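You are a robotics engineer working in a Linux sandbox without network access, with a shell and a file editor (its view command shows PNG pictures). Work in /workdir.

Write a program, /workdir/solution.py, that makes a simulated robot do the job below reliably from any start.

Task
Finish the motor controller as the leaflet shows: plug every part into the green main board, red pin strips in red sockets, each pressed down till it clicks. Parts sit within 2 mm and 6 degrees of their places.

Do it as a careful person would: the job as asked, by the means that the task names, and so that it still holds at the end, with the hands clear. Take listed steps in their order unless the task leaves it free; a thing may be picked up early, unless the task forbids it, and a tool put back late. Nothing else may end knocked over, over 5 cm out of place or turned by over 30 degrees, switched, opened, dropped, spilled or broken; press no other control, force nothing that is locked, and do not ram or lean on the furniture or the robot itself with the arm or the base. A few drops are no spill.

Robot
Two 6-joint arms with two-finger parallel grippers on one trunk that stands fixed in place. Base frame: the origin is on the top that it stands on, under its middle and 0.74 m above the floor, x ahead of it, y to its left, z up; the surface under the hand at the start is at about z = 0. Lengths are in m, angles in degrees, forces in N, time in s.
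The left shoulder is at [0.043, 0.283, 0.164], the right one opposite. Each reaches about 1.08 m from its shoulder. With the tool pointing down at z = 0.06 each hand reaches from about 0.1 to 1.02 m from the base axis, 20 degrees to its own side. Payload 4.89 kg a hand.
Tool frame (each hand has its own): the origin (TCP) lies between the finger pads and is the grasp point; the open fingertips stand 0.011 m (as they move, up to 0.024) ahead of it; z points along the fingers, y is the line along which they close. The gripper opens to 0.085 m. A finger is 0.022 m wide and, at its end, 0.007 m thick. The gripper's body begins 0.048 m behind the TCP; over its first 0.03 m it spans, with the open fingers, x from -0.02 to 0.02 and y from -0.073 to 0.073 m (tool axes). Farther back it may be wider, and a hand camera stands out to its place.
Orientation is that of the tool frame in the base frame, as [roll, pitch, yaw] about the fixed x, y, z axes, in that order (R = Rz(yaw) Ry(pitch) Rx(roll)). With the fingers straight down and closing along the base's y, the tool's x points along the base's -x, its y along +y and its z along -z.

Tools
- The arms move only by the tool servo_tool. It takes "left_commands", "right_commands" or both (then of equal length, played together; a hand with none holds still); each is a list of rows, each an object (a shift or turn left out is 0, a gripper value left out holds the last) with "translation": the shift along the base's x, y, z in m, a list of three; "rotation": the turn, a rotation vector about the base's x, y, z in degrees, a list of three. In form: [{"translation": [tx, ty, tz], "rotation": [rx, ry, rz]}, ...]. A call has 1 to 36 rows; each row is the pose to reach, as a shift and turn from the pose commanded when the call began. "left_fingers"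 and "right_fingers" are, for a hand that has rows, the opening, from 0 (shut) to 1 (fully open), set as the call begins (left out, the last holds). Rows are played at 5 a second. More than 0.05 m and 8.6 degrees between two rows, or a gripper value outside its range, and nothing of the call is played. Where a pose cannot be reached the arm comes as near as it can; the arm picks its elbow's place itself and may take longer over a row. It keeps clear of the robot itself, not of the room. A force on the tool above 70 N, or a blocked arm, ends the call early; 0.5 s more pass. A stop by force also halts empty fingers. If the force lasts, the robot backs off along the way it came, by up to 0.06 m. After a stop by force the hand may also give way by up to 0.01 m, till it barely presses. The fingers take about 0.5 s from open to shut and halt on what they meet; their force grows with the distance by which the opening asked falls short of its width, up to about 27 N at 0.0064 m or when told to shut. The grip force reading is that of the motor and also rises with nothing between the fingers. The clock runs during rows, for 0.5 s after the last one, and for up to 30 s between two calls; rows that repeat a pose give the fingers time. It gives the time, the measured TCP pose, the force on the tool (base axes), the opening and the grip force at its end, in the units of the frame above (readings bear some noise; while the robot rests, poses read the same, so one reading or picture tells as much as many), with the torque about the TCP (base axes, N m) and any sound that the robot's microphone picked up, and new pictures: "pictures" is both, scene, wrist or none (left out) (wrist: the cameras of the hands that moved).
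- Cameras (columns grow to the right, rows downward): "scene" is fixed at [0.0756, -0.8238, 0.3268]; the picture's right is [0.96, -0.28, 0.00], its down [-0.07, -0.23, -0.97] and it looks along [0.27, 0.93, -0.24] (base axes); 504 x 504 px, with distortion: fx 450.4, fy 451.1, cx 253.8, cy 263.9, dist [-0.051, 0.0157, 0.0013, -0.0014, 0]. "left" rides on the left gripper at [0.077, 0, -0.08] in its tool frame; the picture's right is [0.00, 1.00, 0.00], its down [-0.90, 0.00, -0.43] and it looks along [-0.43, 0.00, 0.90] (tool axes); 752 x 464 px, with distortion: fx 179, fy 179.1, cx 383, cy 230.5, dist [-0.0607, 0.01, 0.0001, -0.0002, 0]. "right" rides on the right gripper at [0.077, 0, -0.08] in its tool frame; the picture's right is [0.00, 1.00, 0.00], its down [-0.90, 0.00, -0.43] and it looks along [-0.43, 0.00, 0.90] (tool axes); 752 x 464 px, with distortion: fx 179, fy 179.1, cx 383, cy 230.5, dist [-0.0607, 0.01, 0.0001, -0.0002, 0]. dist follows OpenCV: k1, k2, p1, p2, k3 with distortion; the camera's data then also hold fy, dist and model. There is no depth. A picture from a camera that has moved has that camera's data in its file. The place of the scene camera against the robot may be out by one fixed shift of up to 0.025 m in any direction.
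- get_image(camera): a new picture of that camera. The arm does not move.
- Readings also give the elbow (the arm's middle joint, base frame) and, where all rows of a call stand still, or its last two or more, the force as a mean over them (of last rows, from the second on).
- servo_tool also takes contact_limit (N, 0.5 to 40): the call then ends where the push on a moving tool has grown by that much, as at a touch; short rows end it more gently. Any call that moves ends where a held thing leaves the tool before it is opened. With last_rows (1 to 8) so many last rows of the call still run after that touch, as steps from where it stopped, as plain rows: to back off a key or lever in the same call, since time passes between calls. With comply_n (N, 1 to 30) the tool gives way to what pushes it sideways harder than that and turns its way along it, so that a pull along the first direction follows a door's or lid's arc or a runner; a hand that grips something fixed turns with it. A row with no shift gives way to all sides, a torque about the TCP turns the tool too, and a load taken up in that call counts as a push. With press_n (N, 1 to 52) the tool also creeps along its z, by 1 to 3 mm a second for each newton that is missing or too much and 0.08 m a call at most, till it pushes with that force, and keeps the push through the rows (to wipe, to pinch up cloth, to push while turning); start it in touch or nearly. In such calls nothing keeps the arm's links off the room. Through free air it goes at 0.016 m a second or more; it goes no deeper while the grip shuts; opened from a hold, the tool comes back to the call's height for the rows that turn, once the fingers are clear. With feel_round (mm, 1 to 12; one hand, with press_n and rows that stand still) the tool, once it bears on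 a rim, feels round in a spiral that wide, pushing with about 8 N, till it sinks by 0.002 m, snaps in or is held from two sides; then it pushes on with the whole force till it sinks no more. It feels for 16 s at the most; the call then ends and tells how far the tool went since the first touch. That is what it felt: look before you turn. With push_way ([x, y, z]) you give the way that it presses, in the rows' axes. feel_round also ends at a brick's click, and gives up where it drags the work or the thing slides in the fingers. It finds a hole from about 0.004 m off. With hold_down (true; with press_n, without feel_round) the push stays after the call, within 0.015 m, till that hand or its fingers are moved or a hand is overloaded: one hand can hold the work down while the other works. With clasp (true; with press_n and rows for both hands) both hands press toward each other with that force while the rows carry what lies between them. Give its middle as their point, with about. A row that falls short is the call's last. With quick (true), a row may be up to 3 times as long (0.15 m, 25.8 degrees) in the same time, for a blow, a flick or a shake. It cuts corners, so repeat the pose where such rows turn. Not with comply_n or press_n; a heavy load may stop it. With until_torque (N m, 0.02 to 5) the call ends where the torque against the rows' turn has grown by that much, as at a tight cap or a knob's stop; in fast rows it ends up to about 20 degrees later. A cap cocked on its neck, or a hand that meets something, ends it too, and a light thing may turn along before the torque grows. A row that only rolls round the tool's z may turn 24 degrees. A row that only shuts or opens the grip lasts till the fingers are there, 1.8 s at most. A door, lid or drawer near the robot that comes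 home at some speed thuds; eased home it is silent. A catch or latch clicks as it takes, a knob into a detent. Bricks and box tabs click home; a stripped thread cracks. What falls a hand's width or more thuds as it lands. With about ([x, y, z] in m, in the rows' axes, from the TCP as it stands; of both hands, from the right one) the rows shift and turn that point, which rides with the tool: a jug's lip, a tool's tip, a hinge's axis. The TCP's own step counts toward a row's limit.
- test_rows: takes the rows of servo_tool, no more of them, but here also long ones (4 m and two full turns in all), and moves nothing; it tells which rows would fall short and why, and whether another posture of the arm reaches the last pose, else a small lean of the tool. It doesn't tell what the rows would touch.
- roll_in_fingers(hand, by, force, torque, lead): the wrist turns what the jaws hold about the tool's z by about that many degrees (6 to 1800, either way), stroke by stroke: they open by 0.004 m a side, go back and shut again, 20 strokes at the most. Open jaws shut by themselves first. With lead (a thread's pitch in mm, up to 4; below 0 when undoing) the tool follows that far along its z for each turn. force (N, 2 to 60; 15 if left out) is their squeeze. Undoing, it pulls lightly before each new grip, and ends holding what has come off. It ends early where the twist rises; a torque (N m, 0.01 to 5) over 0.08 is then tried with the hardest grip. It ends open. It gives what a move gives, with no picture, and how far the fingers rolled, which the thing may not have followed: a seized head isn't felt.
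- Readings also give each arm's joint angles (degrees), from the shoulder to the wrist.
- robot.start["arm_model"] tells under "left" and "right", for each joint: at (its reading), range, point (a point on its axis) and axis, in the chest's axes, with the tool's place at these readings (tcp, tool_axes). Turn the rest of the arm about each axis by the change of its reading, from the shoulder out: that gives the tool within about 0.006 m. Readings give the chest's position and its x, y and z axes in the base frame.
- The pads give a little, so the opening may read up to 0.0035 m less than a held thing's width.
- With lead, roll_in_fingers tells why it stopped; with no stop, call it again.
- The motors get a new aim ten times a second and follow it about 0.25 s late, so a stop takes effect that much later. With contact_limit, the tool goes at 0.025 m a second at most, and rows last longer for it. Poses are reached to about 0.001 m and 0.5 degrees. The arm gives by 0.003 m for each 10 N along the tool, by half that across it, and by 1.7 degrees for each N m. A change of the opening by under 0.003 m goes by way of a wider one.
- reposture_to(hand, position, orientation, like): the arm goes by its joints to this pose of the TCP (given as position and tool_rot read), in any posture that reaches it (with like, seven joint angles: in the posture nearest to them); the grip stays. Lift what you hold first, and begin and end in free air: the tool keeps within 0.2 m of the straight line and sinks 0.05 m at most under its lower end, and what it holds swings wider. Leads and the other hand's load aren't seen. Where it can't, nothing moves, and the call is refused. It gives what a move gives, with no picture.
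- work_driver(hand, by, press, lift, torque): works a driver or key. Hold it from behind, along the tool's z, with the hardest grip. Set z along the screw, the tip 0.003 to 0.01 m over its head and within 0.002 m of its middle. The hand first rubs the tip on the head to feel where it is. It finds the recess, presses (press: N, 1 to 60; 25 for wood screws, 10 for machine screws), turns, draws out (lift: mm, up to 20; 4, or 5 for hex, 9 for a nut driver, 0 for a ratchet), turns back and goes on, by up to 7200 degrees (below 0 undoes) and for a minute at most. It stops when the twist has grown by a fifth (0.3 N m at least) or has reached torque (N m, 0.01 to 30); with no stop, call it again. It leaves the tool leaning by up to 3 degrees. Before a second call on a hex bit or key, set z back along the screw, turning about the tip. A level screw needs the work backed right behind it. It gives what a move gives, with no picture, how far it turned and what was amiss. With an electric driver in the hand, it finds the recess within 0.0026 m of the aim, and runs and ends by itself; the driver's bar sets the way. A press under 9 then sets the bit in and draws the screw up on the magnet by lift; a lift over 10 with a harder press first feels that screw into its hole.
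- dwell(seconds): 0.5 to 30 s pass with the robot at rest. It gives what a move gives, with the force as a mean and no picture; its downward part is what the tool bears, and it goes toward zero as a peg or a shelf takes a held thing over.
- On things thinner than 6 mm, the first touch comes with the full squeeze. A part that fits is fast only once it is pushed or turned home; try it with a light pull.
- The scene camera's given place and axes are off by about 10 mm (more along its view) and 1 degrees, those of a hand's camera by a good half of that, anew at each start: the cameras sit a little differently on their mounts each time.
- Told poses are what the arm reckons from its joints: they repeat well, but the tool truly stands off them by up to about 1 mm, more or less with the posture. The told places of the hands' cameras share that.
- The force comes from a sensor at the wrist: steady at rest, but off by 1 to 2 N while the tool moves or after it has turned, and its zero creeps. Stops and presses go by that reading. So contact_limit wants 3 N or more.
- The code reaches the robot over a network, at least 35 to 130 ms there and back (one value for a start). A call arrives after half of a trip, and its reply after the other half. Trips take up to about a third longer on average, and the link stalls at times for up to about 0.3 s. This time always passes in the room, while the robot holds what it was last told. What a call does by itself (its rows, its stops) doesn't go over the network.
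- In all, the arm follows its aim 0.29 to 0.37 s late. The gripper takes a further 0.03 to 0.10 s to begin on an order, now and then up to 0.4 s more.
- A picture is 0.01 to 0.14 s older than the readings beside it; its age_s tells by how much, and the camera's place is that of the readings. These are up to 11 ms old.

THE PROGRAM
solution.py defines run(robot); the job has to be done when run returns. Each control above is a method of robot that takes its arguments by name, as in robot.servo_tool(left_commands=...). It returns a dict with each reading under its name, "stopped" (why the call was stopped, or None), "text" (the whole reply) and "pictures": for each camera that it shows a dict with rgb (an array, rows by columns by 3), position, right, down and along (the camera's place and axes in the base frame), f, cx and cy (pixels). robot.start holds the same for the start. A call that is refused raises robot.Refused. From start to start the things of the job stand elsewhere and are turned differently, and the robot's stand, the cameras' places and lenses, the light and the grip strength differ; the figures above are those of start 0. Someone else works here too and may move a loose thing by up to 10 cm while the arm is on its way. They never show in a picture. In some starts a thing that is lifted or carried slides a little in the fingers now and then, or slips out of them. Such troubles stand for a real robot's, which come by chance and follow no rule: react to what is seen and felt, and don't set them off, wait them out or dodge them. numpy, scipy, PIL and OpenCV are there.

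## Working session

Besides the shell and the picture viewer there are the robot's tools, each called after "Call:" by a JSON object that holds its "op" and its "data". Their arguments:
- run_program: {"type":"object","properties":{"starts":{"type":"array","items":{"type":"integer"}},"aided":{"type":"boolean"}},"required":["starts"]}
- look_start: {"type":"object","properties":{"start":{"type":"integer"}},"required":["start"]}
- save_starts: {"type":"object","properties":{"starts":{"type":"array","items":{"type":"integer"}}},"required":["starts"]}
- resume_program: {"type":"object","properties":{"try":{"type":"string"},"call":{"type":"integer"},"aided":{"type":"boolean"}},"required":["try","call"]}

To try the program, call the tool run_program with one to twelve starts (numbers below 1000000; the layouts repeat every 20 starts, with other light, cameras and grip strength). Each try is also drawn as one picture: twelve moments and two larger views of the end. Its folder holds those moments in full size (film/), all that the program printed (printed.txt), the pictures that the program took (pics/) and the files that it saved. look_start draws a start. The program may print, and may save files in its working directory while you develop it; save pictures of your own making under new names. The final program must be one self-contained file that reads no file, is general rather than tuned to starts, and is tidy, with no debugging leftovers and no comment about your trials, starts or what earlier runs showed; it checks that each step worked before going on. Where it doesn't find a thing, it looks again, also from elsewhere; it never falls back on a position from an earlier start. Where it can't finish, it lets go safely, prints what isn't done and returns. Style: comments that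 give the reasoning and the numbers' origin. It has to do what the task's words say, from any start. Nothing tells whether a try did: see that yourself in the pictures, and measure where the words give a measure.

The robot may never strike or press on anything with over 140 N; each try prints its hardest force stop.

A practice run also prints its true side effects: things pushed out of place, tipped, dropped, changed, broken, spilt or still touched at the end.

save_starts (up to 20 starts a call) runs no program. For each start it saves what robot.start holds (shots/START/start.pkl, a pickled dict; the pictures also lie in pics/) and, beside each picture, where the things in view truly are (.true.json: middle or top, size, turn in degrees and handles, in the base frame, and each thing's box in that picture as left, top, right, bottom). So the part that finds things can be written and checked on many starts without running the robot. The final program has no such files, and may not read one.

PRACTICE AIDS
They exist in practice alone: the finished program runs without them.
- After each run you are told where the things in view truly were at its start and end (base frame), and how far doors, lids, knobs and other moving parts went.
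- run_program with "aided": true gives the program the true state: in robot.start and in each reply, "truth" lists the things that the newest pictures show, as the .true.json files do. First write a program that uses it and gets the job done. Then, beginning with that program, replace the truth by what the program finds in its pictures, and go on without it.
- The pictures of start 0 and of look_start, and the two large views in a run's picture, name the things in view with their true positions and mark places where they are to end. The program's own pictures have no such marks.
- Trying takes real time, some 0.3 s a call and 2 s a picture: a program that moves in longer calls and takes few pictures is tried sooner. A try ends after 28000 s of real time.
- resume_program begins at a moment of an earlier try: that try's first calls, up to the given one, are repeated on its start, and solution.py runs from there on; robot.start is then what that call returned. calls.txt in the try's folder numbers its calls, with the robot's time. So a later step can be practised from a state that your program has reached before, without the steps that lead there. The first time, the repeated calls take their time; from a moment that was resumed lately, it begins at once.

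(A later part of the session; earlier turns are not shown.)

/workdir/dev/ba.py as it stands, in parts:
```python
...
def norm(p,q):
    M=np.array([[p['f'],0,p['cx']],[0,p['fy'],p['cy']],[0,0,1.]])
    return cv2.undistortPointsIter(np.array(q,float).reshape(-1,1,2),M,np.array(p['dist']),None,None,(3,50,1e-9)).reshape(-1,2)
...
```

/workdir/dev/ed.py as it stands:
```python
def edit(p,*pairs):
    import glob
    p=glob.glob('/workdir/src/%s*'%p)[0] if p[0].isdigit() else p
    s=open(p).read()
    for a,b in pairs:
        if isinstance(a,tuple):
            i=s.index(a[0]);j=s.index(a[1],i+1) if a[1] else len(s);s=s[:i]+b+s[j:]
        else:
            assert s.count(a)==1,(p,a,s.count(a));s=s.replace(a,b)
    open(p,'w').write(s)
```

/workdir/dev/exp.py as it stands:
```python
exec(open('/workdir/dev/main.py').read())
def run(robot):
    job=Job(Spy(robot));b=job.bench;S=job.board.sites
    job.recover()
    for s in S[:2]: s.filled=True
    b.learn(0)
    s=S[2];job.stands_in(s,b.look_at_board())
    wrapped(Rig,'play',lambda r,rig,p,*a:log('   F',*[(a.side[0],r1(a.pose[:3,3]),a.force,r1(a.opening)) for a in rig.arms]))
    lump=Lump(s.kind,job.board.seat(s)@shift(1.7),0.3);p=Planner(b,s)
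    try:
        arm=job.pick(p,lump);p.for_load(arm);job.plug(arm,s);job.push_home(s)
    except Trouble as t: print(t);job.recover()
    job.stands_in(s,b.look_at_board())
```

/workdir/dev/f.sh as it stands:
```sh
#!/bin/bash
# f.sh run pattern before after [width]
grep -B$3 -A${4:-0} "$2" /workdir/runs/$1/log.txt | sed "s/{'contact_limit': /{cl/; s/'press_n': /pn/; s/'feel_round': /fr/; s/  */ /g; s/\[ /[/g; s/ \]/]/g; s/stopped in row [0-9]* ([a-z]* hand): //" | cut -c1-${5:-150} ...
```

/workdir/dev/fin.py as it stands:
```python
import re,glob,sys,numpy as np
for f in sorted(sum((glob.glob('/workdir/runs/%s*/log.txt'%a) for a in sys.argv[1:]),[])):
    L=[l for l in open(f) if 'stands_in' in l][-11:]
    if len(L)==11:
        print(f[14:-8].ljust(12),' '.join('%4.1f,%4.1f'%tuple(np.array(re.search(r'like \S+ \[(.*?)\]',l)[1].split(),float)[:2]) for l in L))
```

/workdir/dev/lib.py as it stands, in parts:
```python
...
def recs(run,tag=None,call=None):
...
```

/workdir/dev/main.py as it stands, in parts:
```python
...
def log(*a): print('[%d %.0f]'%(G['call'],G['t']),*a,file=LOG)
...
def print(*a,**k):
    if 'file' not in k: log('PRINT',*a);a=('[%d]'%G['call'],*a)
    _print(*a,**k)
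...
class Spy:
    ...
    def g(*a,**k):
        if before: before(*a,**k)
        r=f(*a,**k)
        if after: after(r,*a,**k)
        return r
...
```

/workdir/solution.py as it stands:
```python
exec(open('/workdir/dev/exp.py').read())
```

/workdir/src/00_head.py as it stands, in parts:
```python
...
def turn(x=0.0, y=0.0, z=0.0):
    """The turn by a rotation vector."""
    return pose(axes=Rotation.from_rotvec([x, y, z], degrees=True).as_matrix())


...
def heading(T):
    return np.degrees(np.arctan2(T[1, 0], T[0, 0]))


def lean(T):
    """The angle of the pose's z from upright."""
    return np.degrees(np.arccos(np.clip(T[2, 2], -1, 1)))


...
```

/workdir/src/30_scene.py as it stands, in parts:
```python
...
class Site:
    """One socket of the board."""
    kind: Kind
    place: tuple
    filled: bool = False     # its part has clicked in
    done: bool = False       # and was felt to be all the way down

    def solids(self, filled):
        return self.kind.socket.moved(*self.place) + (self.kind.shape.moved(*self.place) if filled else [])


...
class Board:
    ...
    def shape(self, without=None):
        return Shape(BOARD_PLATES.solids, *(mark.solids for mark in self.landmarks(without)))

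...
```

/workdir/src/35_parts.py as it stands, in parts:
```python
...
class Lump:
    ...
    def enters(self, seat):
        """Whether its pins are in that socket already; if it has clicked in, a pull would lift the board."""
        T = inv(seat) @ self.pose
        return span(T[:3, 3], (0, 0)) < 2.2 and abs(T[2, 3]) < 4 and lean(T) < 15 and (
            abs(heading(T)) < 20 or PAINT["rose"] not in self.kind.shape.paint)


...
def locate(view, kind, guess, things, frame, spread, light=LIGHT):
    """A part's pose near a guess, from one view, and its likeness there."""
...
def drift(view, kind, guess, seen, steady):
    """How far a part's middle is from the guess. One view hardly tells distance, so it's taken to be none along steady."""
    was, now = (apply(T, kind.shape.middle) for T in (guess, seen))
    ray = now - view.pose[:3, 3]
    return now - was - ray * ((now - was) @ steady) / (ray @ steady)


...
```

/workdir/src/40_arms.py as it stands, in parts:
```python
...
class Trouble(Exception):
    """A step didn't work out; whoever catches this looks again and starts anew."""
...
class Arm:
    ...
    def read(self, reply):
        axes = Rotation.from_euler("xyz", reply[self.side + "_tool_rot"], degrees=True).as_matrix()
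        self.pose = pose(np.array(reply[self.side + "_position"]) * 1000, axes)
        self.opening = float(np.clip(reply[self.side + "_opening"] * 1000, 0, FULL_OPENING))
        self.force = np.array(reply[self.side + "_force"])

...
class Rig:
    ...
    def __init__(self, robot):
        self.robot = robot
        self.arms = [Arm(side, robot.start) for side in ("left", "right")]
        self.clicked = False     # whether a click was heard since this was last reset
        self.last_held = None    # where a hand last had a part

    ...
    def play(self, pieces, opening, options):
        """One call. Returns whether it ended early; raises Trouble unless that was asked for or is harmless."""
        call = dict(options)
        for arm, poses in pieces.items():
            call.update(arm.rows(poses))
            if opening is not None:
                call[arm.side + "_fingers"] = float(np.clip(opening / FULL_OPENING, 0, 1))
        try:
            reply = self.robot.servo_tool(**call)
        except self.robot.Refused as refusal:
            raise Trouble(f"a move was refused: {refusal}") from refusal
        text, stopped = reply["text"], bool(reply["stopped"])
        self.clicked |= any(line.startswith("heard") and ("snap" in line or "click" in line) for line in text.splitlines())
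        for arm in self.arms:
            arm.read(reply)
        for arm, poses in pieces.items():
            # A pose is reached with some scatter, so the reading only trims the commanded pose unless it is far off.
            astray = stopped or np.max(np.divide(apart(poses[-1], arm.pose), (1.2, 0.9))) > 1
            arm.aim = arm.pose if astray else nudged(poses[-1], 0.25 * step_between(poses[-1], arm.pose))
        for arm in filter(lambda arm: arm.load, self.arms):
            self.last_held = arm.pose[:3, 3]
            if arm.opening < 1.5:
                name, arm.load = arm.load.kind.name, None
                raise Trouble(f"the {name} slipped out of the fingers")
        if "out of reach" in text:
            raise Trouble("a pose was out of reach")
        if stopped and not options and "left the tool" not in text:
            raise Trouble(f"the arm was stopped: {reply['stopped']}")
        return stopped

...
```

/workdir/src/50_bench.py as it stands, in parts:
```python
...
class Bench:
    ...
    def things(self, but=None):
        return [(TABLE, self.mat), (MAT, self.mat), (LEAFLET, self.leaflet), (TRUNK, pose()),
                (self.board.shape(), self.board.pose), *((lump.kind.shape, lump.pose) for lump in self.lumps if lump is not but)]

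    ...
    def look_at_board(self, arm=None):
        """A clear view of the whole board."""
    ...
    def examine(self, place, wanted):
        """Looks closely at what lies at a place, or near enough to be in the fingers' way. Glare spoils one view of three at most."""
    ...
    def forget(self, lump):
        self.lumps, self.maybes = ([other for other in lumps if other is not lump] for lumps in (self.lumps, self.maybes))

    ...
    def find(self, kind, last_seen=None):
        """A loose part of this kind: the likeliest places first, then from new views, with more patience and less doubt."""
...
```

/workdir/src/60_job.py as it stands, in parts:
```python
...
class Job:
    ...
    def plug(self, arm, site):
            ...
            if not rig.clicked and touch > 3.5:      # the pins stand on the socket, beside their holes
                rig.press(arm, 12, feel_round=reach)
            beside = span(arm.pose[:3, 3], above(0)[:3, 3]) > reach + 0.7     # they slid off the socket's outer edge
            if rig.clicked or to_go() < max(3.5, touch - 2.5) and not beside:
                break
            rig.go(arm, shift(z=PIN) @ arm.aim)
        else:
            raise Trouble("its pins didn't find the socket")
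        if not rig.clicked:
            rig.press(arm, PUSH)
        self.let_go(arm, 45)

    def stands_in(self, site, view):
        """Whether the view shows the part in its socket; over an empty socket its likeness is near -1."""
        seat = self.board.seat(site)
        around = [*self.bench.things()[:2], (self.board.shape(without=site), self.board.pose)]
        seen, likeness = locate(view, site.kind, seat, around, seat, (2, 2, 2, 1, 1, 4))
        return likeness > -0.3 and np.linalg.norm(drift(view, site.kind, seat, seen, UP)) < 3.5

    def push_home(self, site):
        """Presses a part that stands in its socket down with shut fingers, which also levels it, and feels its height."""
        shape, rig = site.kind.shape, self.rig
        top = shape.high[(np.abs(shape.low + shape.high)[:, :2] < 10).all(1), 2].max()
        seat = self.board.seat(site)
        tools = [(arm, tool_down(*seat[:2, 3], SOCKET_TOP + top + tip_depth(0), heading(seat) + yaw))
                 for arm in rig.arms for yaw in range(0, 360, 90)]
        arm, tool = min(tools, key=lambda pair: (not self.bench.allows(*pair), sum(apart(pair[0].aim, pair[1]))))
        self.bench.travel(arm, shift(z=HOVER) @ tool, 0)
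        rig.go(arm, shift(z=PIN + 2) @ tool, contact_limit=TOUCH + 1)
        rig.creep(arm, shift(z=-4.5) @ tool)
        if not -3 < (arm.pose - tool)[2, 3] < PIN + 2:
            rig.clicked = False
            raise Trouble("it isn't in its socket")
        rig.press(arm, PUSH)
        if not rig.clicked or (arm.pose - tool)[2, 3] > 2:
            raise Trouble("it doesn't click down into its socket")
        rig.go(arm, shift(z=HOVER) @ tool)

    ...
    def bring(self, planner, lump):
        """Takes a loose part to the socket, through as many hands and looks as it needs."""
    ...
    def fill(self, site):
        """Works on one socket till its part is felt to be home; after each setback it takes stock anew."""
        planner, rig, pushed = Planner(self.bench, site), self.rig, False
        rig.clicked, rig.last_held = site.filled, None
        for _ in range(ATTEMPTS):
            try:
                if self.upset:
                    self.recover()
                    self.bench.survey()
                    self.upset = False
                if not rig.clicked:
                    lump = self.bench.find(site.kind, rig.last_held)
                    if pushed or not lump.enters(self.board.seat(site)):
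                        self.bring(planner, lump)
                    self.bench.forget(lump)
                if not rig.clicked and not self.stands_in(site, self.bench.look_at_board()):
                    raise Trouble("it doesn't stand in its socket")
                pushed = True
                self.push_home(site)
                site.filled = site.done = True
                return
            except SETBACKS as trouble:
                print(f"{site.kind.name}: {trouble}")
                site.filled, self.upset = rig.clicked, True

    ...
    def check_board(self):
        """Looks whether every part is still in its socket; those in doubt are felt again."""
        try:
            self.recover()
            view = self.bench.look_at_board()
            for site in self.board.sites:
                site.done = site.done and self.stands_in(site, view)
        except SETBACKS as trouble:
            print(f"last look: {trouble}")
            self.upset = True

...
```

```bash
cd /workdir && sed "s/array(//g; s/np.float64//g; s/[()]//g; s/  */ /g; s/, /,/g" runs/023_start19/log.txt | cut -c1-150 | head -70
```

```text
[19 269] cal 5 [ 2.7 1. -0.9 0.5 0.2 -0.2] [330.3 79.3 33.2] h-90.0 l0.0 rms 0.72 TRUE d[ -0.3 0.7 -12.2] y-90 t0
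[30 293] cal 5 [ 6. 2.3 -6.5 0.2 0.1 0.2] [330. 78.9 33.1] h-89.8 l0.1 rms 0.82 TRUE d[ 0. 1.1 -12.1] y-90 t0
[43 308] stock 16 mat [325.5 79.4 -0. ] h-89.9 l0.0 leaf [524. 78. 0.] h0.0 l60.0
[46 319] board [330.3 79.2 33.3] h-90.1 l0.1
[46 319] stands_in like 0.58 [ 1.7 0. -0. ] [-0.1 0. -0.5] TRUE d[ 1.1 -0.3 0.1] y-90 t0 h-90 l0
[46 319] for_lump Lx9/0[0. 1.6 8.1] -1.0
[47 322] F 'l',[364.4,57.6,95.9],[-0.6,0.8,-0.5],16.7 'r',[ 479.8,-379.8,439.8],[0.7,0. ,0.3],24.8
[48 322] confirm like 0.46 [0.2 0.1 0. ] [-0. 0. -0.4] TRUE d[-0.3 0.6 0.1] y-90 t0 h-90 l0
[49 324] l {'contact_limit': 5} [365. 57.8 66.1] F [0.5,-0.2,0.3] op 16.7 
[49 324] F 'l',[365. ,57.8,66.1],[ 0.5,-0.2,0.3],16.7 'r',[ 479.8,-379.8,439.8],[0.8,0.2,0.2],24.8
[50 325] l [365. 57.8 66.6] F [0.4,-1.2,1.7] op 9.2 ['heard: pop']
[50 325] F 'l',[365. ,57.8,66.6],[ 0.4,-1.2,1.7],9.2 'r',[ 479.8,-379.7,439.8],[ 0.6,0. ,-0.1],24.8
[51 326] F 'l',[364.7,57.8,68.5],[-0.6,-1.2,0.6],9.2 'r',[ 479.8,-379.7,439.8],[1. ,0.1,0.2],24.8
[52 328] F 'l',[365.1,57.5,107.1],[ 0.3,-0.3,-0.7],8.8 'r',[ 479.8,-379.7,439.8],[0.5,0.1,0. ],24.8
[52 328] for_load Lx9/0[-0. 1.5 8.7] -0.1
[53 329] F 'l',[364. ,59.3,106.5],[ 0.2,-0.7,0. ],8.8 'r',[ 479.8,-379.8,439.8],[ 0.8,0.1,-0.2],24.8
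[54 329] board [330.2 79.3 33.1] h-90.0 l0.0
[55 330] F 'l',[364.7,59.8,80.3],[ 0. ,-0.8,0.7],8.8 'r',[ 479.8,-379.7,439.8],[ 0.8,-0.2,-0.1],24.8
[56 330] board [330.5 79.4 33.2] h-90.0 l0.1
[57 332] F 'l',[365. ,59.6,76.8],[ 1. ,-0.5,-0.1],8.8 'r',[ 479.8,-379.7,439.8],[ 0.8,-0.2,0.2],24.8
[58 335] l {'contact_limit': 4} [365. 59.8 68.2] F [-1.1,0.8,-0.1] op 8.8 ['stopped in row 12 left hand: TOUCH']
[58 335] F 'l',[365. ,59.8,68.2],[-1.1,0.8,-0.1],8.8 'r',[ 479.8,-379.8,439.8],[0.8,0.1,0. ],24.8
[59 337] l {'press_n': 30} [364.7 59.7 65.4] F [-8.7,8.9,29.2] op 8.8 ['heard: snap']
[59 337] F 'l',[364.7,59.7,65.4],[-8.7,8.9,29.2],8.8 'r',[ 479.6,-379.8,440. ],[1. ,0.1,0.4],24.8
[60 338] F 'l',[364.9,59.8,65.4],[-2.5,3.6,0.7],8.8 'r',[ 479.8,-379.7,439.8],[0.5,0.1,0.4],24.8
[61 340] F 'l',[364.8,59.8,65.4],[-1. ,0.4,0.1],12.9 'r',[ 479.8,-379.7,439.8],[0.5,0. ,0.2],24.8
[62 341] F 'l',[365.1,58.9,110. ],[-0.8,0.3,-0.8],12.9 'r',[ 479.8,-379.8,439.8],[ 0.1,-0.1,0.4],24.8
[63 343] l [363.5 59.6 101.8] F [-0.3,-0.6,0.5] op 0.0 
[63 343] F 'l',[363.5,59.6,101.8],[-0.3,-0.6,0.5],0.0 'r',[ 479.8,-379.7,439.8],[0.3,0. ,0.4],24.8
[64 344] l {'contact_limit': 5} [363.9 59.3 79.9] F [-0.6,0.2,-0.5] op 0.0 
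[64 344] F 'l',[363.9,59.3,79.9],[-0.6,0.2,-0.5],0.0 'r',[ 479.8,-379.8,439.8],[0.3,0. ,0.4],24.8
[65 348] l {'contact_limit': 4} [363.8 58.9 72.4] F [-0.5,-0.1,0.7] op 0.0 ['stopped in row 14 left hand: TOUCH']
[65 348] F 'l',[363.8,58.9,72.4],[-0.5,-0.1,0.7],0.0 'r',[ 479.8,-379.7,439.8],[ 0.4,-0.1,0.4],24.8
[66 349] l {'press_n': 30} [364.1 58.6 72. ] F [-6.4,4.9,28.3] op 0.0 
[66 349] F 'l',[364.1,58.6,72. ],[-6.4,4.9,28.3],0.0 'r',[ 479.6,-379.8,440. ],[0.6,0. ,0.4],24.8
[67 350] F 'l',[364. ,58.9,72.3],[ 0.2,-2. ,2.6],0.0 'r',[ 479.8,-379.8,439.8],[0.6,0. ,0.2],24.8
[68 352] F 'l',[363.5,59.5,100.8],[ 0.5,0.2,-0.2],0.0 'r',[ 479.8,-379.8,439.8],[0.7,0.2,0.4],24.8
[68 352] home 70.8
[69 353] F 'l',[390.4,79.6,109.9],[ 0. ,0.9,-0.3],0.0 'r',[ 479.7,-379.7,439.8],[ 0.7,-0.2,0.4],24.8
[70 353] board [330.2 79.3 33.1] h-90.1 l0.1
[70 353] stands_in like 0.49 [-0. 0.2 -0. ] [-0.1 0. -0.3] TRUE d[-0.7 -0.2 0.4] y-90 t0 h-90 l0
```

```bash
cd /workdir && echo "exec(open('/workdir/dev/main.py').read())" > solution.py
cat > dev/t15.py <<'E'
exec(open('/workdir/dev/lib.py').read())
import collections
D=collections.defaultdict(list)
for r in sorted(glob.glob('runs/02[01]*')):
    if '14' in r[8:] or '27' in r[8:]: continue
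    c0=int([l for l in open(r+'/log.txt') if 'stands_in' in l][-1].split()[0][1:])
    for c,a,tr in recs(r[5:],'locate',c0):
        view,kind,seat,around,fr,sp=a;around=[tuple(x) for x in around]
        seen,l=locate(view,kind,seat,around,seat,sp);T=seat@turn(z=180);s2,l2=locate(view,kind,T,around,T,sp)
        D[kind.name].append((l,l-l2,heading(inv(seat)@seen),lean(seen)))
for k,v in D.items(): v=np.array(v);print(k,v.min(0),v.max(0))
E
python3 dev/t15.py
```

```text
stepper driver [ 0.17  0.56 -1.3   0.06] [0.65 1.9  0.85 0.58]
processor board [-0.05  0.47 -0.84  0.15] [ 0.51  0.95 -0.    0.93]
radio module [-0.68  0.45 -0.4   0.13] [0.33 1.16 1.61 1.13]
relay [ 0.46  0.03 -0.36  0.09] [0.54 0.21 0.73 0.76]
red blade fuse [ 0.72 -0.03 -1.64  0.09] [0.85 0.04 1.35 0.89]
yellow blade fuse [ 0.62 -0.01 -2.56  0.06] [0.84 0.01 0.82 0.71]
terminal block [ 0.69  0.05 -0.83  0.13] [0.87 0.25 0.89 0.93]
buzzer [ 0.52  0.   -1.37  0.03] [0.94 0.   1.61 0.43]
```

```bash
cd /workdir && cat > /tmp/e.py <<'E'
exec(open('dev/ed.py').read())
edit('40',
('        self.last_held = None ','        self.popped = False      # the same for the pop with which a part comes loose\n        self.last_held = None '),
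(('        self.clicked |= any(','        for arm in self.arms:\n            arm.read'),'''        heard = " ".join(line for line in text.splitlines() if line.startswith("heard"))
        self.clicked |= "snap" in heard or "click" in heard
        self.popped |= "pop" in heard
'''))
edit('60',
(('    def stands_in(','    def push_home('),'''    def seen_in(self, site, view, yaw=0):
        """The part fitted to a view of its socket: how far it is off, by how much it is turned, and its likeness."""
        seat = self.board.seat(site) @ turn(z=yaw)
        around = [*self.bench.things()[:2], (self.board.shape(without=site), self.board.pose)]
        seen, likeness = locate(view, site.kind, seat, around, seat, (2, 2, 2, 1, 1, 4))
        return np.linalg.norm(drift(view, site.kind, seat, seen, UP)), abs(heading(inv(seat) @ seen)), likeness

    def stands_in(self, site, view, slack):
        off, _, likeness = self.seen_in(site, view)
        return off < slack and likeness > -0.8       # over an empty socket it is below -0.9

    def check_seat(self, site, slack):
        """A socket centres its part to a mm; one whose pins went down beside it may click too, but stands farther off."""
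        view = self.bench.look_at_board()
        off, turned, likeness = self.seen_in(site, view)
        if off > slack or turned > 5 or not site.kind.reversible and self.seen_in(site, view, 180)[2] > likeness + 0.1:
            self.rig.clicked = False
            raise Trouble("it sits badly and is taken out again")

'''),
(('                if not rig.clicked:\n                    lump','                site.filled = site.done'),'''                if not rig.clicked:
                    if pushed:
                        self.bench.examine(self.board.seat(site)[:3, 3], site.kind)
                    lump = self.bench.find(site.kind, rig.last_held)
                    if pushed or not lump.enters(self.board.seat(site)):
                        self.bring(planner, lump)
                        if not rig.clicked and not self.stands_in(site, self.bench.look_at_board(), 3.5):
                            raise Trouble("it doesn't stand in its socket")
                    self.bench.forget(lump)
                pushed = site.filled = True
                self.push_home(site)
                self.check_seat(site, 1.3 + 0.6 * attempt / ATTEMPTS)
'''),
('site.filled = site.done = True','site.done = True'),
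('        for _ in range(ATTEMPTS):','        for attempt in range(ATTEMPTS):'),
('''                site.done = site.done and self.stands_in(site, view)
''','''                site.done = site.done and not self.rig.popped and self.stands_in(site, view, 2)
            self.rig.popped = False
'''),
('those in doubt are felt again','those in doubt, or all after a pop, are pressed again'))
edit('30',("# its part has clicked in","# its part stands in it"))
edit('dev/fin.py',("'stands_in' in l","'stands_in' in l or 'seen_in' in l"))
E
python3 /tmp/e.py;  python3 -c "exec(open('dev/lib.py').read())"; dev/f.sh 021_start19 "FILL relay" 0 16 200 | tail -9;  dev/f.sh 021_start12 "FILL relay" 0 16 200 | tail -10 | head -5; dev/f.sh 021_start11 "FILL relay" 0 16 200 | tail -12 | head -6
```

```text
[232 434] board [330.8 79.1 33.4] h-90.2 l0.1
[234 437] l {cl4} [325.2 19.8 79.3] F [-0.3, 0.5, -1.0] op 22.8 ['TOUCH']
[235 447] l {pn12, fr2.5} [325.7 21.2 74.9] F [0.4, -1.5, -0.5] op 22.8 ['the left tool went since the first touch: [0.0004, 0.0014, -0.0022]', 'it sank and bears again, or is held from two sides']
[236 449] l {pn30} [325.8 20.5 72.2] F [-5.4, 3.7, 28.4] op 22.8 ['heard: snap']
[240 454] l [325.7 19.7 111.5] F [-0.5, -0.3, -0.5] op 0.0 
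[241 456] l {cl5} [325.8 19.2 89.6] F [0.0, 1.2, 0.2] op 0.0 
[242 459] l {cl4} [325.3 19.4 82.2] F [0.4, -0.5, -0.2] op 0.0 ['TOUCH']
[243 461] l {pn30} [326. 18.8 81.7] F [-5.8, 4.7, 30.7] op 0.0 

[275 484] board [315.2 -32. 32.8] h94.6 l0.1
[277 488] r {cl4} [316.2 27.7 77.2] F [0.7, 0.0, -1.0] op 23.1 ['TOUCH']
[278 495] r {pn12, fr2.5} [316.1 26.1 74.5] F [0.1, 1.1, -0.8] op 22.9 ['the right tool went since the first touch: [0.0005, -0.0018, -0.002]', 'it sank and bears again, or is held from two sides']
[279 497] r {pn30} [317. 27.2 68.9] F [-2.0, -2.0, 23.3] op 23.1 ['heard: snap']
[283 503] r [314.9 28.3 112.4] F [-0.1, -0.1, -0.1] op 0.0 
[241 447] for_load Lx23/0[-0. -0.1 15.1] (-0.2)
[243 452] board [325.6 60.9 33.3] h-81.5 l0.1
[245 454] board [325.3 60.9 33.1] h-81.5 l0.1
[247 459] l {cl4} [328.9 1.6 77.6] F [0.1, 0.4, -0.6] op 22.8 ['TOUCH']
[248 465] l {pn12, fr2.5} [329.8 4.1 75.3] F [-0.2, -0.4, 0.0] op 22.8 ['the left tool went since the first touch: [0.0006, 0.0026, -0.0022]', 'it sank and bears again, or is held from two sides']
[251 468] board [325.2 60.9 33.4] h-81.5 l0.1
```

```bash
cd /workdir; ls; ls src dev runs | head -150; wc -l src/*; cat solution.py; cat dev/main.py
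```

```text
dev
o.png
pics
runs
shots
solution.py
src
start0
dev:
__pycache__
arm.py
ba.py
board0.pkl
cal_007_start1.pkl
cal_007_start18.pkl
cal_007_start5.pkl
cal_007_start6.pkl
cal_007_start8.pkl
cal_007_start9.pkl
close.pkl
collect.py
ed.py
exp.py
f.sh
fin.py
geo.py
lg.sh
lib.py
main.py
mat1.pkl
mat18.pkl
mat5.pkl
mat6.pkl
mat8.pkl
mat9.pkl
sum.sh
t1.py
t10.py
t11.py
t12.py
t13.py
t14.py
t15.py
t16.py
t17.py
t18.py
t19.py
t2.py
t3.py
t4.py
t5.py
t6.py
t7.py
t8.py
t9.py
t_cal.py
x.py

runs:
002_start1
003_start0
004_start0
005_start0
006_start0
007_start1
007_start18
007_start5
007_start6
007_start8
007_start9
008_start5
009_start5
010_start5
011_start16
011_start3
011_start7
012_start7
013_start3
016_start0
016_start15
016_start18
016_start4
017_start18
018_start1
018_start10
018_start2
018_start5
018_start6
018_start8
018_start9
019_start5
020_start16
020_start17
020_start18
020_start2
020_start3
020_start4
020_start5
021_start11
021_start12
021_start13
021_start14
021_start19
021_start20
021_start27
022_start19
023_start19

src:
00_head.py
10_shapes.py
15_kinds.py
20_vision.py
30_scene.py
35_parts.py
40_arms.py
45_grasps.py
50_bench.py
55_planner.py
60_job.py
   100 src/00_head.py
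   158 src/10_shapes.py
    28 src/15_kinds.py
   290 src/20_vision.py
   147 src/30_scene.py
   308 src/35_parts.py
   176 src/40_arms.py
   131 src/45_grasps.py
   237 src/50_bench.py
   137 src/55_planner.py
   338 src/60_job.py
  2050 total
exec(open('/workdir/dev/main.py').read())
exec(open('/workdir/dev/lib.py').read())
import resource,traceback
LOG=open('log.txt','w',buffering=1);REC=[];G={'n':0,'t':0,'truth':[],'call':0}
def log(*a): print('[%d %.0f]'%(G['call'],G['t']),*a,file=LOG)
_print=print
def print(*a,**k):
    if 'file' not in k: log('PRINT',*a);a=('[%d]'%G['call'],*a)
    _print(*a,**k)
KNOWN=('time','left_','right_','chest','left joints','right joints','head pan')
def extra(o): return [l[:150] for l in o['text'].split('\n') if l and not l.startswith(KNOWN)]
def r1(x): return np.round(x,1)
def fr(T): return '%s h%.1f l%.1f'%(r1(T[:3,3]),heading(T),lean(T))
def truth_of(kind,p,R=np.eye(3)):
    t=min((t for t in G['truth'] if kind in t['name']),key=lambda t:np.linalg.norm(np.array(t['centre'])*1e3-p),default=None)
    return '' if t is None else 'TRUE d%s y%d t%d'%(r1((np.array(t['centre'])*1e3-p)@R),t['yaw'],t['tilt'])
class Spy:
    def __init__(s,r): s.r=r;s.start=r.start;s.Refused=r.Refused
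    def servo_tool(s,**k):
        o=s.r.servo_tool(**k);G['call']+=1;G['t']=o['time'];e=extra(o);opt={a:b for a,b in k.items() if a in('contact_limit','press_n','feel_round')}
        for h in ('left','right'):
            if h+'_commands' in k and (e or opt or k.get(h+'_fingers')==0): log('  ',h[0],opt or '',r1(np.array(o[h+'_position'])*1e3),'F',o[h+'_force'],'op %.1f'%(o[h+'_opening']*1e3),[x.replace('the force on the tool changed by as much as was asked','TOUCH').split('; the commanded')[0] for x in e] or '')
        return o
    def get_image(s,**k):
        o=s.r.get_image(**k);G['call']+=1;G['n']+=1;G['truth']=o.get('truth',[]);return o
def wrapped(owner,name,after=None,before=None):
    f=owner[name] if isinstance(owner,dict) else getattr(owner,name)
    def g(*a,**k):
        if before: before(*a,**k)
        r=f(*a,**k)
        if after: after(r,*a,**k)
        return r
    owner.__setitem__(name,g) if isinstance(owner,dict) else setattr(owner,name,g)
def slim(x):
    if isinstance(x,View): return ('view',x.number,{k:getattr(x,k) for k in ('told','focal','centre','lens','size')},x.camera.mount,x.camera.gain,slim(x.hands))
    if isinstance(x,Sight): return slim(x.view)
    if isinstance(x,Shape): return ('shape',x.paint,x.low,x.high,x.round)
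    if isinstance(x,Kind): return ('kind',x.name)
    if isinstance(x,(list,tuple)): return [slim(y) for y in x]
    return x
RECF=open('rec.pkl','wb')
def rec(tag,*a): pickle.dump((tag,G['call'],slim(a),G['truth']),RECF);RECF.flush()
def a_look(v,*a): v.number=G['call']
wrapped(Rig,'look',a_look)
def a_loc(r,view,kind,guess,things,frame,*a):
    raw,like=r;m=kind.shape.middle;R=frame[:3,:3];rec('locate',view,kind,guess,things,frame,*a);who=sys._getframe(2).f_code.co_name
    st={'check_load':R[:,0],'hand_over':(guess-view.pose)[:3,3]}.get(who,UP)
    log('  ',who,'like %.2f'%like,r1(drift(view,kind,guess,raw,st)@R),r1(turn_between(guess,raw)@R),truth_of(kind.name,apply(guess,m),R),'h%.0f l%.0f'%(heading(guess),lean(guess)))
wrapped(globals(),'locate',a_loc)
def a_id(l,s,sights,place,things,k):
    rec('identify',sights,place,things,k);log('  identify',r1(place),l.kind.name[:6],'like %.2f'%l.likeness,fr(l.pose)+' '+truth_of(l.kind.name,l.place) if l.likeness>.1 else '')
wrapped(Album,'identify',a_id)
def a_yaw(y,S): rec('yaw',S);T=S[-1][1]@turn(z=y);log('  yaw',y)
for n in ('pin_yaw','hole_yaw'): wrapped(globals(),n,a_yaw)
def a_cal(T,c,S): log('cal',len(S),r1(step_between(pose(),c.mount)),fr(T),'rms %.2f'%c.res.std(),truth_of('main',T[:3,3]))
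wrapped(globals(),'calibrate',a_cal,lambda c,S:rec('cal',S))
wrapped(Bench,'follow_board',lambda r,s,*a:log('  board',r and fr(s.board.pose)),lambda s,v,*a:rec('board',v,s.board.pose,[x.filled for x in s.board.sites]))
wrapped(Bench,'take_stock',lambda r,s,v:(rec('stock',v,s.things()),log('stock',len(s.hints),'mat',fr(s.mat),'leaf',fr(s.leaflet))))
def desc(c):
    f=c.grasp.frame;return '%s%s%.0f/%.0f%s'%(c.arm.side[0].upper(),'xyz'[abs(f[:3,1]).argmax()],c.grasp.width,tilt(f),r1(apply(c.tool,(0,0,tip_depth(c.grasp.width)))))+(' > '+desc(c.taker) if c.taker else '')
for n in ('for_lump','for_load'): wrapped(Planner,n,lambda c,*a,n=n:log(' ',n,c and '%s (%.1f)'%(desc(c),c.score)))
wrapped(Job,'fill',before=lambda s,site,*a:log('FILL',site.kind.name,site.place))
wrapped(Planner,'shove',lambda r,*a:log('  SHOVE',r[0].side,fr(r[1]),fr(r[2])))
wrapped(Job,'push_home',lambda r,j,s:log('  home',r1(min((a.aim[2,3] for a in j.rig.arms))-30)))
_run=run
def run(robot):
    try: _run(Spy(robot))
    except Exception: log(traceback.format_exc());raise
    log('END cpu %.0f s, mem %d MB'%(time.process_time(),resource.getrusage(0).ru_maxrss/1024))
def a_end(r,job):
    arm=job.rig.arms[0]
    for a in job.rig.arms:
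        job.rig.look(a)
        if sum('main' in t['name'] for t in G['truth']): break
    B=[t for t in G['truth'] if 'main' in t['name']]
    if not B: return
    B=shift(*np.array(B[0]['centre'][:2])*1e3,SOCKET_TOP)@turn(z=B[0]['yaw']);bad=[]
    for s in job.board.sites:
        p=apply(B@shift(*s.place),s.kind.shape.middle);t=min((t for t in G['truth'] if s.kind.name in t['name']),key=lambda t:np.linalg.norm(np.array(t['centre'])*1e3-p),default=None)
        if t is None: bad.append(s.kind.name+' unseen');continue
        d=np.array(t['centre'])*1e3-p;y=wrap(t['yaw']-heading(B));y=wrap(2*y)/2 if s.kind.reversible else y
        if np.linalg.norm(d)>1.7 or abs(y)>3 or t['tilt']>2: bad.append('%s %s y%d t%d'%(s.kind.name,r1(d),y,t['tilt']))
    log('VERDICT',bad or 'ok')
wrapped(Job,'run',a_end)
```

```bash
cd /workdir; cat src/00*.py src/10*.py src/15*.py
```

```text
import copy
import itertools
from collections import Counter
from contextlib import suppress
from dataclasses import dataclass, field
from functools import cache, cached_property, lru_cache

import cv2
import numpy as np
from scipy import ndimage
from scipy.optimize import least_squares
from scipy.spatial import ConvexHull
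from scipy.spatial.transform import Rotation


# ------------------------------------------------------------------ poses
# Lengths are in mm and angles in degrees; a pose is a 4 x 4 matrix.

def pose(place=(0, 0, 0), axes=np.eye(3)):
    out = np.eye(4)
    out[:3, :3], out[:3, 3] = axes, place
    return out


def shift(x=0.0, y=0.0, z=0.0):
    return pose((x, y, z))


def turn(x=0.0, y=0.0, z=0.0):
    """The turn by a rotation vector."""
    return pose(axes=Rotation.from_rotvec([x, y, z], degrees=True).as_matrix())


def inv(T):
    return pose(-T[:3, 3] @ T[:3, :3], T[:3, :3].T)


def apply(T, points):
    return np.asarray(points, float) @ T[:3, :3].T + T[:3, 3]


def placed(T, place):
    """The pose with the axes of T at another place."""
    return pose(place, T[:3, :3])


def turn_between(A, B):
    """The rotation vector, in the outer frame, that takes A's axes to B's."""
    return Rotation.from_matrix(B[:3, :3] @ A[:3, :3].T).as_rotvec(degrees=True)


def apart(A, B):
    """Distance and angle between two poses."""
    return np.linalg.norm(A[:3, 3] - B[:3, 3]), np.linalg.norm(turn_between(A, B))


def span(a, b):
    """The distance between two places, seen from above."""
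    return np.hypot(a[0] - b[0], a[1] - b[1])


def nudged(T, step):
    """T after a step (shift, rotation vector) in its own axes."""
    return T @ shift(*step[:3]) @ turn(*step[3:])


def step_between(A, B):
    """The step for which nudged(A, step) is B."""
    D = inv(A) @ B
    return np.r_[D[:3, 3], turn_between(np.eye(4), D)]


def swing(a, b):
    """The rotation vector of the least turn that takes direction a to b."""
    axis = np.cross(a, b)
    size = np.linalg.norm(axis)
    return axis / max(size, 1e-9) * np.degrees(np.arctan2(size, np.dot(a, b)))


def heading(T):
    return np.degrees(np.arctan2(T[1, 0], T[0, 0]))


def lean(T):
    """The angle of the pose's z from upright."""
    return np.degrees(np.arccos(np.clip(T[2, 2], -1, 1)))


def wrap(angle):
    return (angle + 180) % 360 - 180


UP = np.array([0.0, 0.0, 1.0])
DOWN = turn(y=180)      # the tool pointing down, its camera toward the robot


def tool_down(x, y, z, yaw=0.0):
    return shift(x, y, z) @ turn(z=yaw) @ DOWN


# ------------------------------------------------------------------ shapes
# Sizes and colours are those of the kit, as close pictures of it show them.

PAINTS = dict(
    wood=(190, 165, 125), mat=(126, 133, 142), pink=(200, 150, 160), paper=(185, 185, 182), plate=(70, 70, 75),
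    green=(50, 125, 75), red=(175, 65, 62), blue=(55, 90, 175), rose=(140, 80, 86), slate=(76, 90, 140),
    purple=(86, 66, 112), navy=(68, 82, 134), fins=(50, 76, 126), black=(60, 60, 63), hole=(58, 50, 50),
    orange=(186, 118, 80), yellow=(180, 156, 66), white=(192, 191, 190), tan=(160, 140, 110),
    steel=(145, 141, 132), gold=(125, 110, 80), ink=(122, 122, 118))
PAINT = {name: number for number, name in enumerate(PAINTS)}
CORNERS = np.array(list(itertools.product((0, 1), repeat=3)))


def block(paint, size, z, at=((0, 0),)):
    """Upright boxes of one size (x, y), or cylinders if the size is one diameter."""
    half = np.ones(2) * size / 2
    return [(PAINT[paint], np.r_[p - half, z[0]], np.r_[p + half, z[1]], np.isscalar(size))
            for p in np.array(at, float).reshape(-1, 2)]


def grid(xs, ys):
    return list(itertools.product(np.atleast_1d(xs), np.atleast_1d(ys)))


def row(count, pitch=2.54):
    return (np.arange(count) - (count - 1) / 2) * pitch


class Shape:
    """A rigid thing made of painted boxes and cylinders."""

    def __init__(self, *blocks):
        self.solids = sum(blocks, [])
        self.paint, self.low, self.high, self.round = map(np.array, zip(*self.solids))
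        self.corners = self.low[:, None] + CORNERS * (self.high - self.low)[:, None]
        self.middle = (self.low.min(0) + self.high.max(0)) / 2
        self.size = self.high.max(0) - self.low.min(0)
        self.hull = self.middle + (CORNERS - 0.5) * self.size

    def moved(self, x, y):
        return [(paint, low + (x, y, 0), high + (x, y, 0), is_round) for paint, low, high, is_round in self.solids]

    @cached_property
    def sides(self):
        """The outward normals of the faces on which it can lie, the largest first."""
        hull = ConvexHull(self.corners.reshape(-1, 3))
        a, b, c = hull.points[hull.simplices.T]
        return hull.equations[np.argsort(-np.linalg.norm(np.cross(b - a, c - a), axis=1)), :3]

    def foot(self, T):
        """The height of the lowest point."""
        return apply(T, self.corners)[..., 2].min()


# A socket's frame, and that of its part when seated, has the board's axes and
# lies in the middle of the pins, level with the socket's top.
PIN = 6.0                # length of all pins and blades
SOCKET = (-8.1, 0)       # from the green surface to the sockets' top
PRINT = (-0.1, 0.02)     # a mark on a socket's top


def strips_along_y(span):
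    return (block("red", (4, 21.7), SOCKET, (-span / 2, 0)) + block("blue", (4, 21.7), SOCKET, (span / 2, 0))
            + block("hole", (1.1, 1.1), PRINT, grid(row(2, span), row(8))))


DRIVER_SOCKET = Shape(strips_along_y(12.7), block("navy", 6, (-8.1, -1.5)), block("steel", 5.8, (-1.5, -1.45)))
PROCESSOR_SOCKET = Shape(block("red", (39.5, 4), SOCKET, (0, 7.62)), block("blue", (39.5, 4), SOCKET, (0, -7.62)),
                         block("hole", (1.1, 1.1), PRINT, grid(row(15), row(2, 15.24))))
RADIO_SOCKET = Shape(strips_along_y(22))
RELAY_SOCKET = Shape(block("black", (3.9, 9.3), SOCKET, grid(row(2, 12.7), 0)))
FUSE_SOCKET = Shape(block("black", (17.8, 3.9), SOCKET))
BUZZER_SOCKET = Shape(block("black", (3.9, 3.9), SOCKET, grid(row(2, 7.6), 0)))
TERMINAL_SOCKET = Shape(block("orange", (20.8, 8.6), SOCKET), block("hole", (18.2, 6), PRINT))
MOTOR_PLUG = Shape(block("white", (12, 6), (-8.1, -1.5)), block("tan", (10, 4), (-1.6, -1.48)))


def pin_strips(size, red_at, pins):
    """A red and a blue strip with their pins below and the solder dots above."""
    return (block("rose", size, (0, 4.2), red_at) + block("slate", size, (0, 4.2), np.negative(red_at))
            + block("gold", (0.6, 0.6), (-PIN, 0), pins) + block("white", (0.8, 0.8), (4.2, 4.7), pins))


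def fuse(paint, first_digit):
    return Shape(block(paint, (18.3, 3.8), (0, 10.8)), block(paint, (19.1, 5.1), (10.8, 12.5)),
                 block("steel", (5.2, 0.7), (-PIN, 0), grid(row(2, 9.5), 0)),
                 block("paper", (first_digit, 3.4), (12.4, 12.52), (-1.5, 0)),
                 block("paper", (0.9, 3.4), (12.4, 12.52), grid((0.7, 2.4), 0)))


DRIVER = Shape(
    pin_strips((2.7, 20.3), (-6.35, 0), grid(row(2, 12.7), row(8))), block("purple", (15.5, 20.2), (2.5, 4.1)),
    block("white", (3.7, 3.7), (4.1, 5.8), (0, -7.6)),
    block("fins", (9, 9), (4.1, 6.8), (0, 1.55)), block("fins", (1.1, 9), (6.8, 15), grid(row(4, 2.63), 1.55)))
PROCESSOR = Shape(
    pin_strips((38.1, 2.7), (0, 7.62), grid(row(15), row(2, 15.24))), block("navy", (43.3, 17.8), (2.5, 4.1)),
    block("steel", (8.9, 7.7), (4.1, 7.9), (-19.1, 0)), block("black", (7.5, 7.5), (4.1, 5.1), (1.9, 0)),
    block("paper", (3.8, 4.5), (4.1, 5.5), (13, 0)))
RADIO = Shape(
    pin_strips((2.7, 20.3), (-11, 0), grid(row(2, 22), row(8))), block("black", (24.6, 24), (2.5, 4.1)),
    block("steel", (15.8, 13.4), (4.1, 7.1), (0, -4.2)), block("ink", (14, 6.2), (4.1, 4.15), (-0.6, 8.1)))
RELAY = Shape(
    block("black", (22.7, 15.5), (0, 25)), block("gold", (0.8, 6.3), (-PIN, 0), grid(row(2, 12.6), 0)),
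    block("ink", (15, 3.6), (24.9, 25.02), (0, 2.2)), block("ink", (17.5, 2.6), (24.9, 25.02), (0, -2.3)))
BUZZER = Shape(block("white", 14, (0, 11)), block("hole", 2.2, (10.9, 11.02)),
               block("steel", (0.7, 0.7), (-PIN, 0), grid(row(2, 7.6), 0)))
TERMINAL = Shape(block("orange", (20.9, 13), (0, 15.7)), block("orange", (17.3, 5), (-PIN, 0)),
                 block("hole", (3.4, 4.6), (15.6, 15.72), grid(row(4, 5.08), 0.55)),
                 block("steel", (3.4, 0.1), (8, 11.4), grid(row(4, 5.08), -6.5)))

MAT_TOP = 8.0            # heights above the table
SOCKET_TOP = 33.1
BOARD_PLATES = Shape(block("plate", (200, 144), (MAT_TOP - SOCKET_TOP, -19)), block("green", (180, 124), (-9.7, -8.1)))
MOTOR_PLUGS = grid(row(4, 40), 52)


def holder(x, y, size, slot=(1, 1), slots_at=()):
    return Shape(block("pink", size, (MAT_TOP, 26.5), (x, y)), block("hole", slot, (26, 26.52), grid(np.add(x, slots_at), y)))


# The mat's frame lies on the table; its pink holders are part of it.
HOLDERS = [*(holder(x, 75, (9.5, 16)) for x in (-304, -251, -198, -145)),
           holder(-250, 0, (30, 12)), holder(-165, 0, (18.5, 16)),
           holder(170, 70, (20.5, 16), (1.8, 7.4), row(2, 12.6)), holder(245, 70, (25, 16), (18, 6), 0),
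           holder(170, 0, (21, 16), (15.5, 1.6), 0), holder(245, 0, (21, 16), (15.5, 1.6), 0),
           holder(205, -70, (15.5, 16), (1.7, 1.7), row(2, 7.6))]
MAT = Shape(block("mat", (680, 340), (0, MAT_TOP)), block("paper", (102, 16), (MAT_TOP, MAT_TOP + 0.1), (-280, -155)),
            *(holder.solids for holder in HOLDERS))
TABLE = Shape(block("wood", (1080, 620), (-30, 0), (0, 20)))       # as far round the mat as a part may get
LEAFLET = Shape(block("paper", (310, 424), (-8, 0), (155, 0)))     # x runs up the slope from the foot
LEAFLET_SLOPE = 60
TRUNK = Shape(block("plate", 156, (0, 20), grid(60, row(2, 840))),      # the arms' feet, shoulders and the post
              block("plate", 126, (0, 230), grid(60, row(2, 840))), block("plate", 110, (0, 700)))


def tip_depth(opening):
    """How far the fingertips stand ahead of the TCP: 11 mm when open, 24 when shut, on an arc between."""
    return np.sqrt(57.5 ** 2 - (opening / 2 - 5.5) ** 2) - 33


@lru_cache(64)
def hand_shape(opening, play=0.0):
    """The hand in the tool frame, with the room that each finger sweeps when it opens by play."""
    tip, inner, outer = tip_depth(opening), opening / 2, opening / 2 + play

    def pair(width, y0, y1, z):
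        return block("black", (width, y1 - y0), z, grid(0, row(2, y0 + y1)))

    return Shape(pair(22, inner, outer + 7.5, (tip - 44, tip)),                    # pads
                 pair(18, inner + 7, outer + 12.5, (tip - 44, tip - 6)),           # their backs
                 pair(30, inner + 1, outer + 34, (tip - 62, tip - 40)),            # knuckles
                 pair(40, min(inner + 1, 12), 73, (-84, tip - 58)),                # links
                 block("black", (40, 88), (-110, -48)),                            # palm
                 block("black", 78, (-290, -107)),                                 # body and wrist
                 block("black", (30, 36), (-130, -91), (-42, 0)),                  # cable box
                 block("black", (70, 40), (-136, -88), (72, 0)))                   # camera and bracket


@dataclass(eq=False)
class Kind:
    """One kind of part."""
    name: str
    shape: Shape
    socket: Shape
    places: list             # of its sockets on the board
    handles: list            # the blocks by which it may be gripped, the widest first
    unease: tuple            # what a grip across its x, and one across its y, takes off a plan's score
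    hides_yaw: bool = False  # whether only a look from the side tells for sure how it is turned
    reversible: bool = False  # whether it is the same after half a turn


FUSE_HANDLE = block("black", (18.8, 4.4), (0, 12.5))

# In the leaflet's order.
KINDS = [
    Kind("stepper driver", DRIVER, DRIVER_SOCKET, grid(row(4, 40), 33),
         block("black", (15.5, 20.3), (0, 4.2)) + block("black", (9, 9), (6.5, 15), (0, 1.55)), (0, 0.6)),
    Kind("processor board", PROCESSOR, PROCESSOR_SOCKET, [(-48, -5)], block("black", (45.2, 17.8), (0, 4.2), (-1, 0)), (2.5, 0)),
    Kind("radio module", RADIO, RADIO_SOCKET, [(14, -5)], block("black", (24.6, 24), (0, 4.2)), (0, 0.6)),
    Kind("relay", RELAY, RELAY_SOCKET, [(60, -5)], block("black", (23, 15.6), (0, 25)), (0, 0.3)),
    Kind("red blade fuse", fuse("red", 1.1), FUSE_SOCKET, [(-58, -42)], FUSE_HANDLE, (0.6, 0), reversible=True),
    Kind("yellow blade fuse", fuse("yellow", 1.7), FUSE_SOCKET, [(-16, -42)], FUSE_HANDLE, (0.6, 0), reversible=True),
    Kind("buzzer", BUZZER, BUZZER_SOCKET, [(17, -42)], block("black", 14, (0, 11)), (0, 0), hides_yaw=True, reversible=True),
    Kind("terminal block", TERMINAL, TERMINAL_SOCKET, [(50, -42)], block("black", (20.9, 13), (0, 15.7)), (0, 0.6), hides_yaw=True)]
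```

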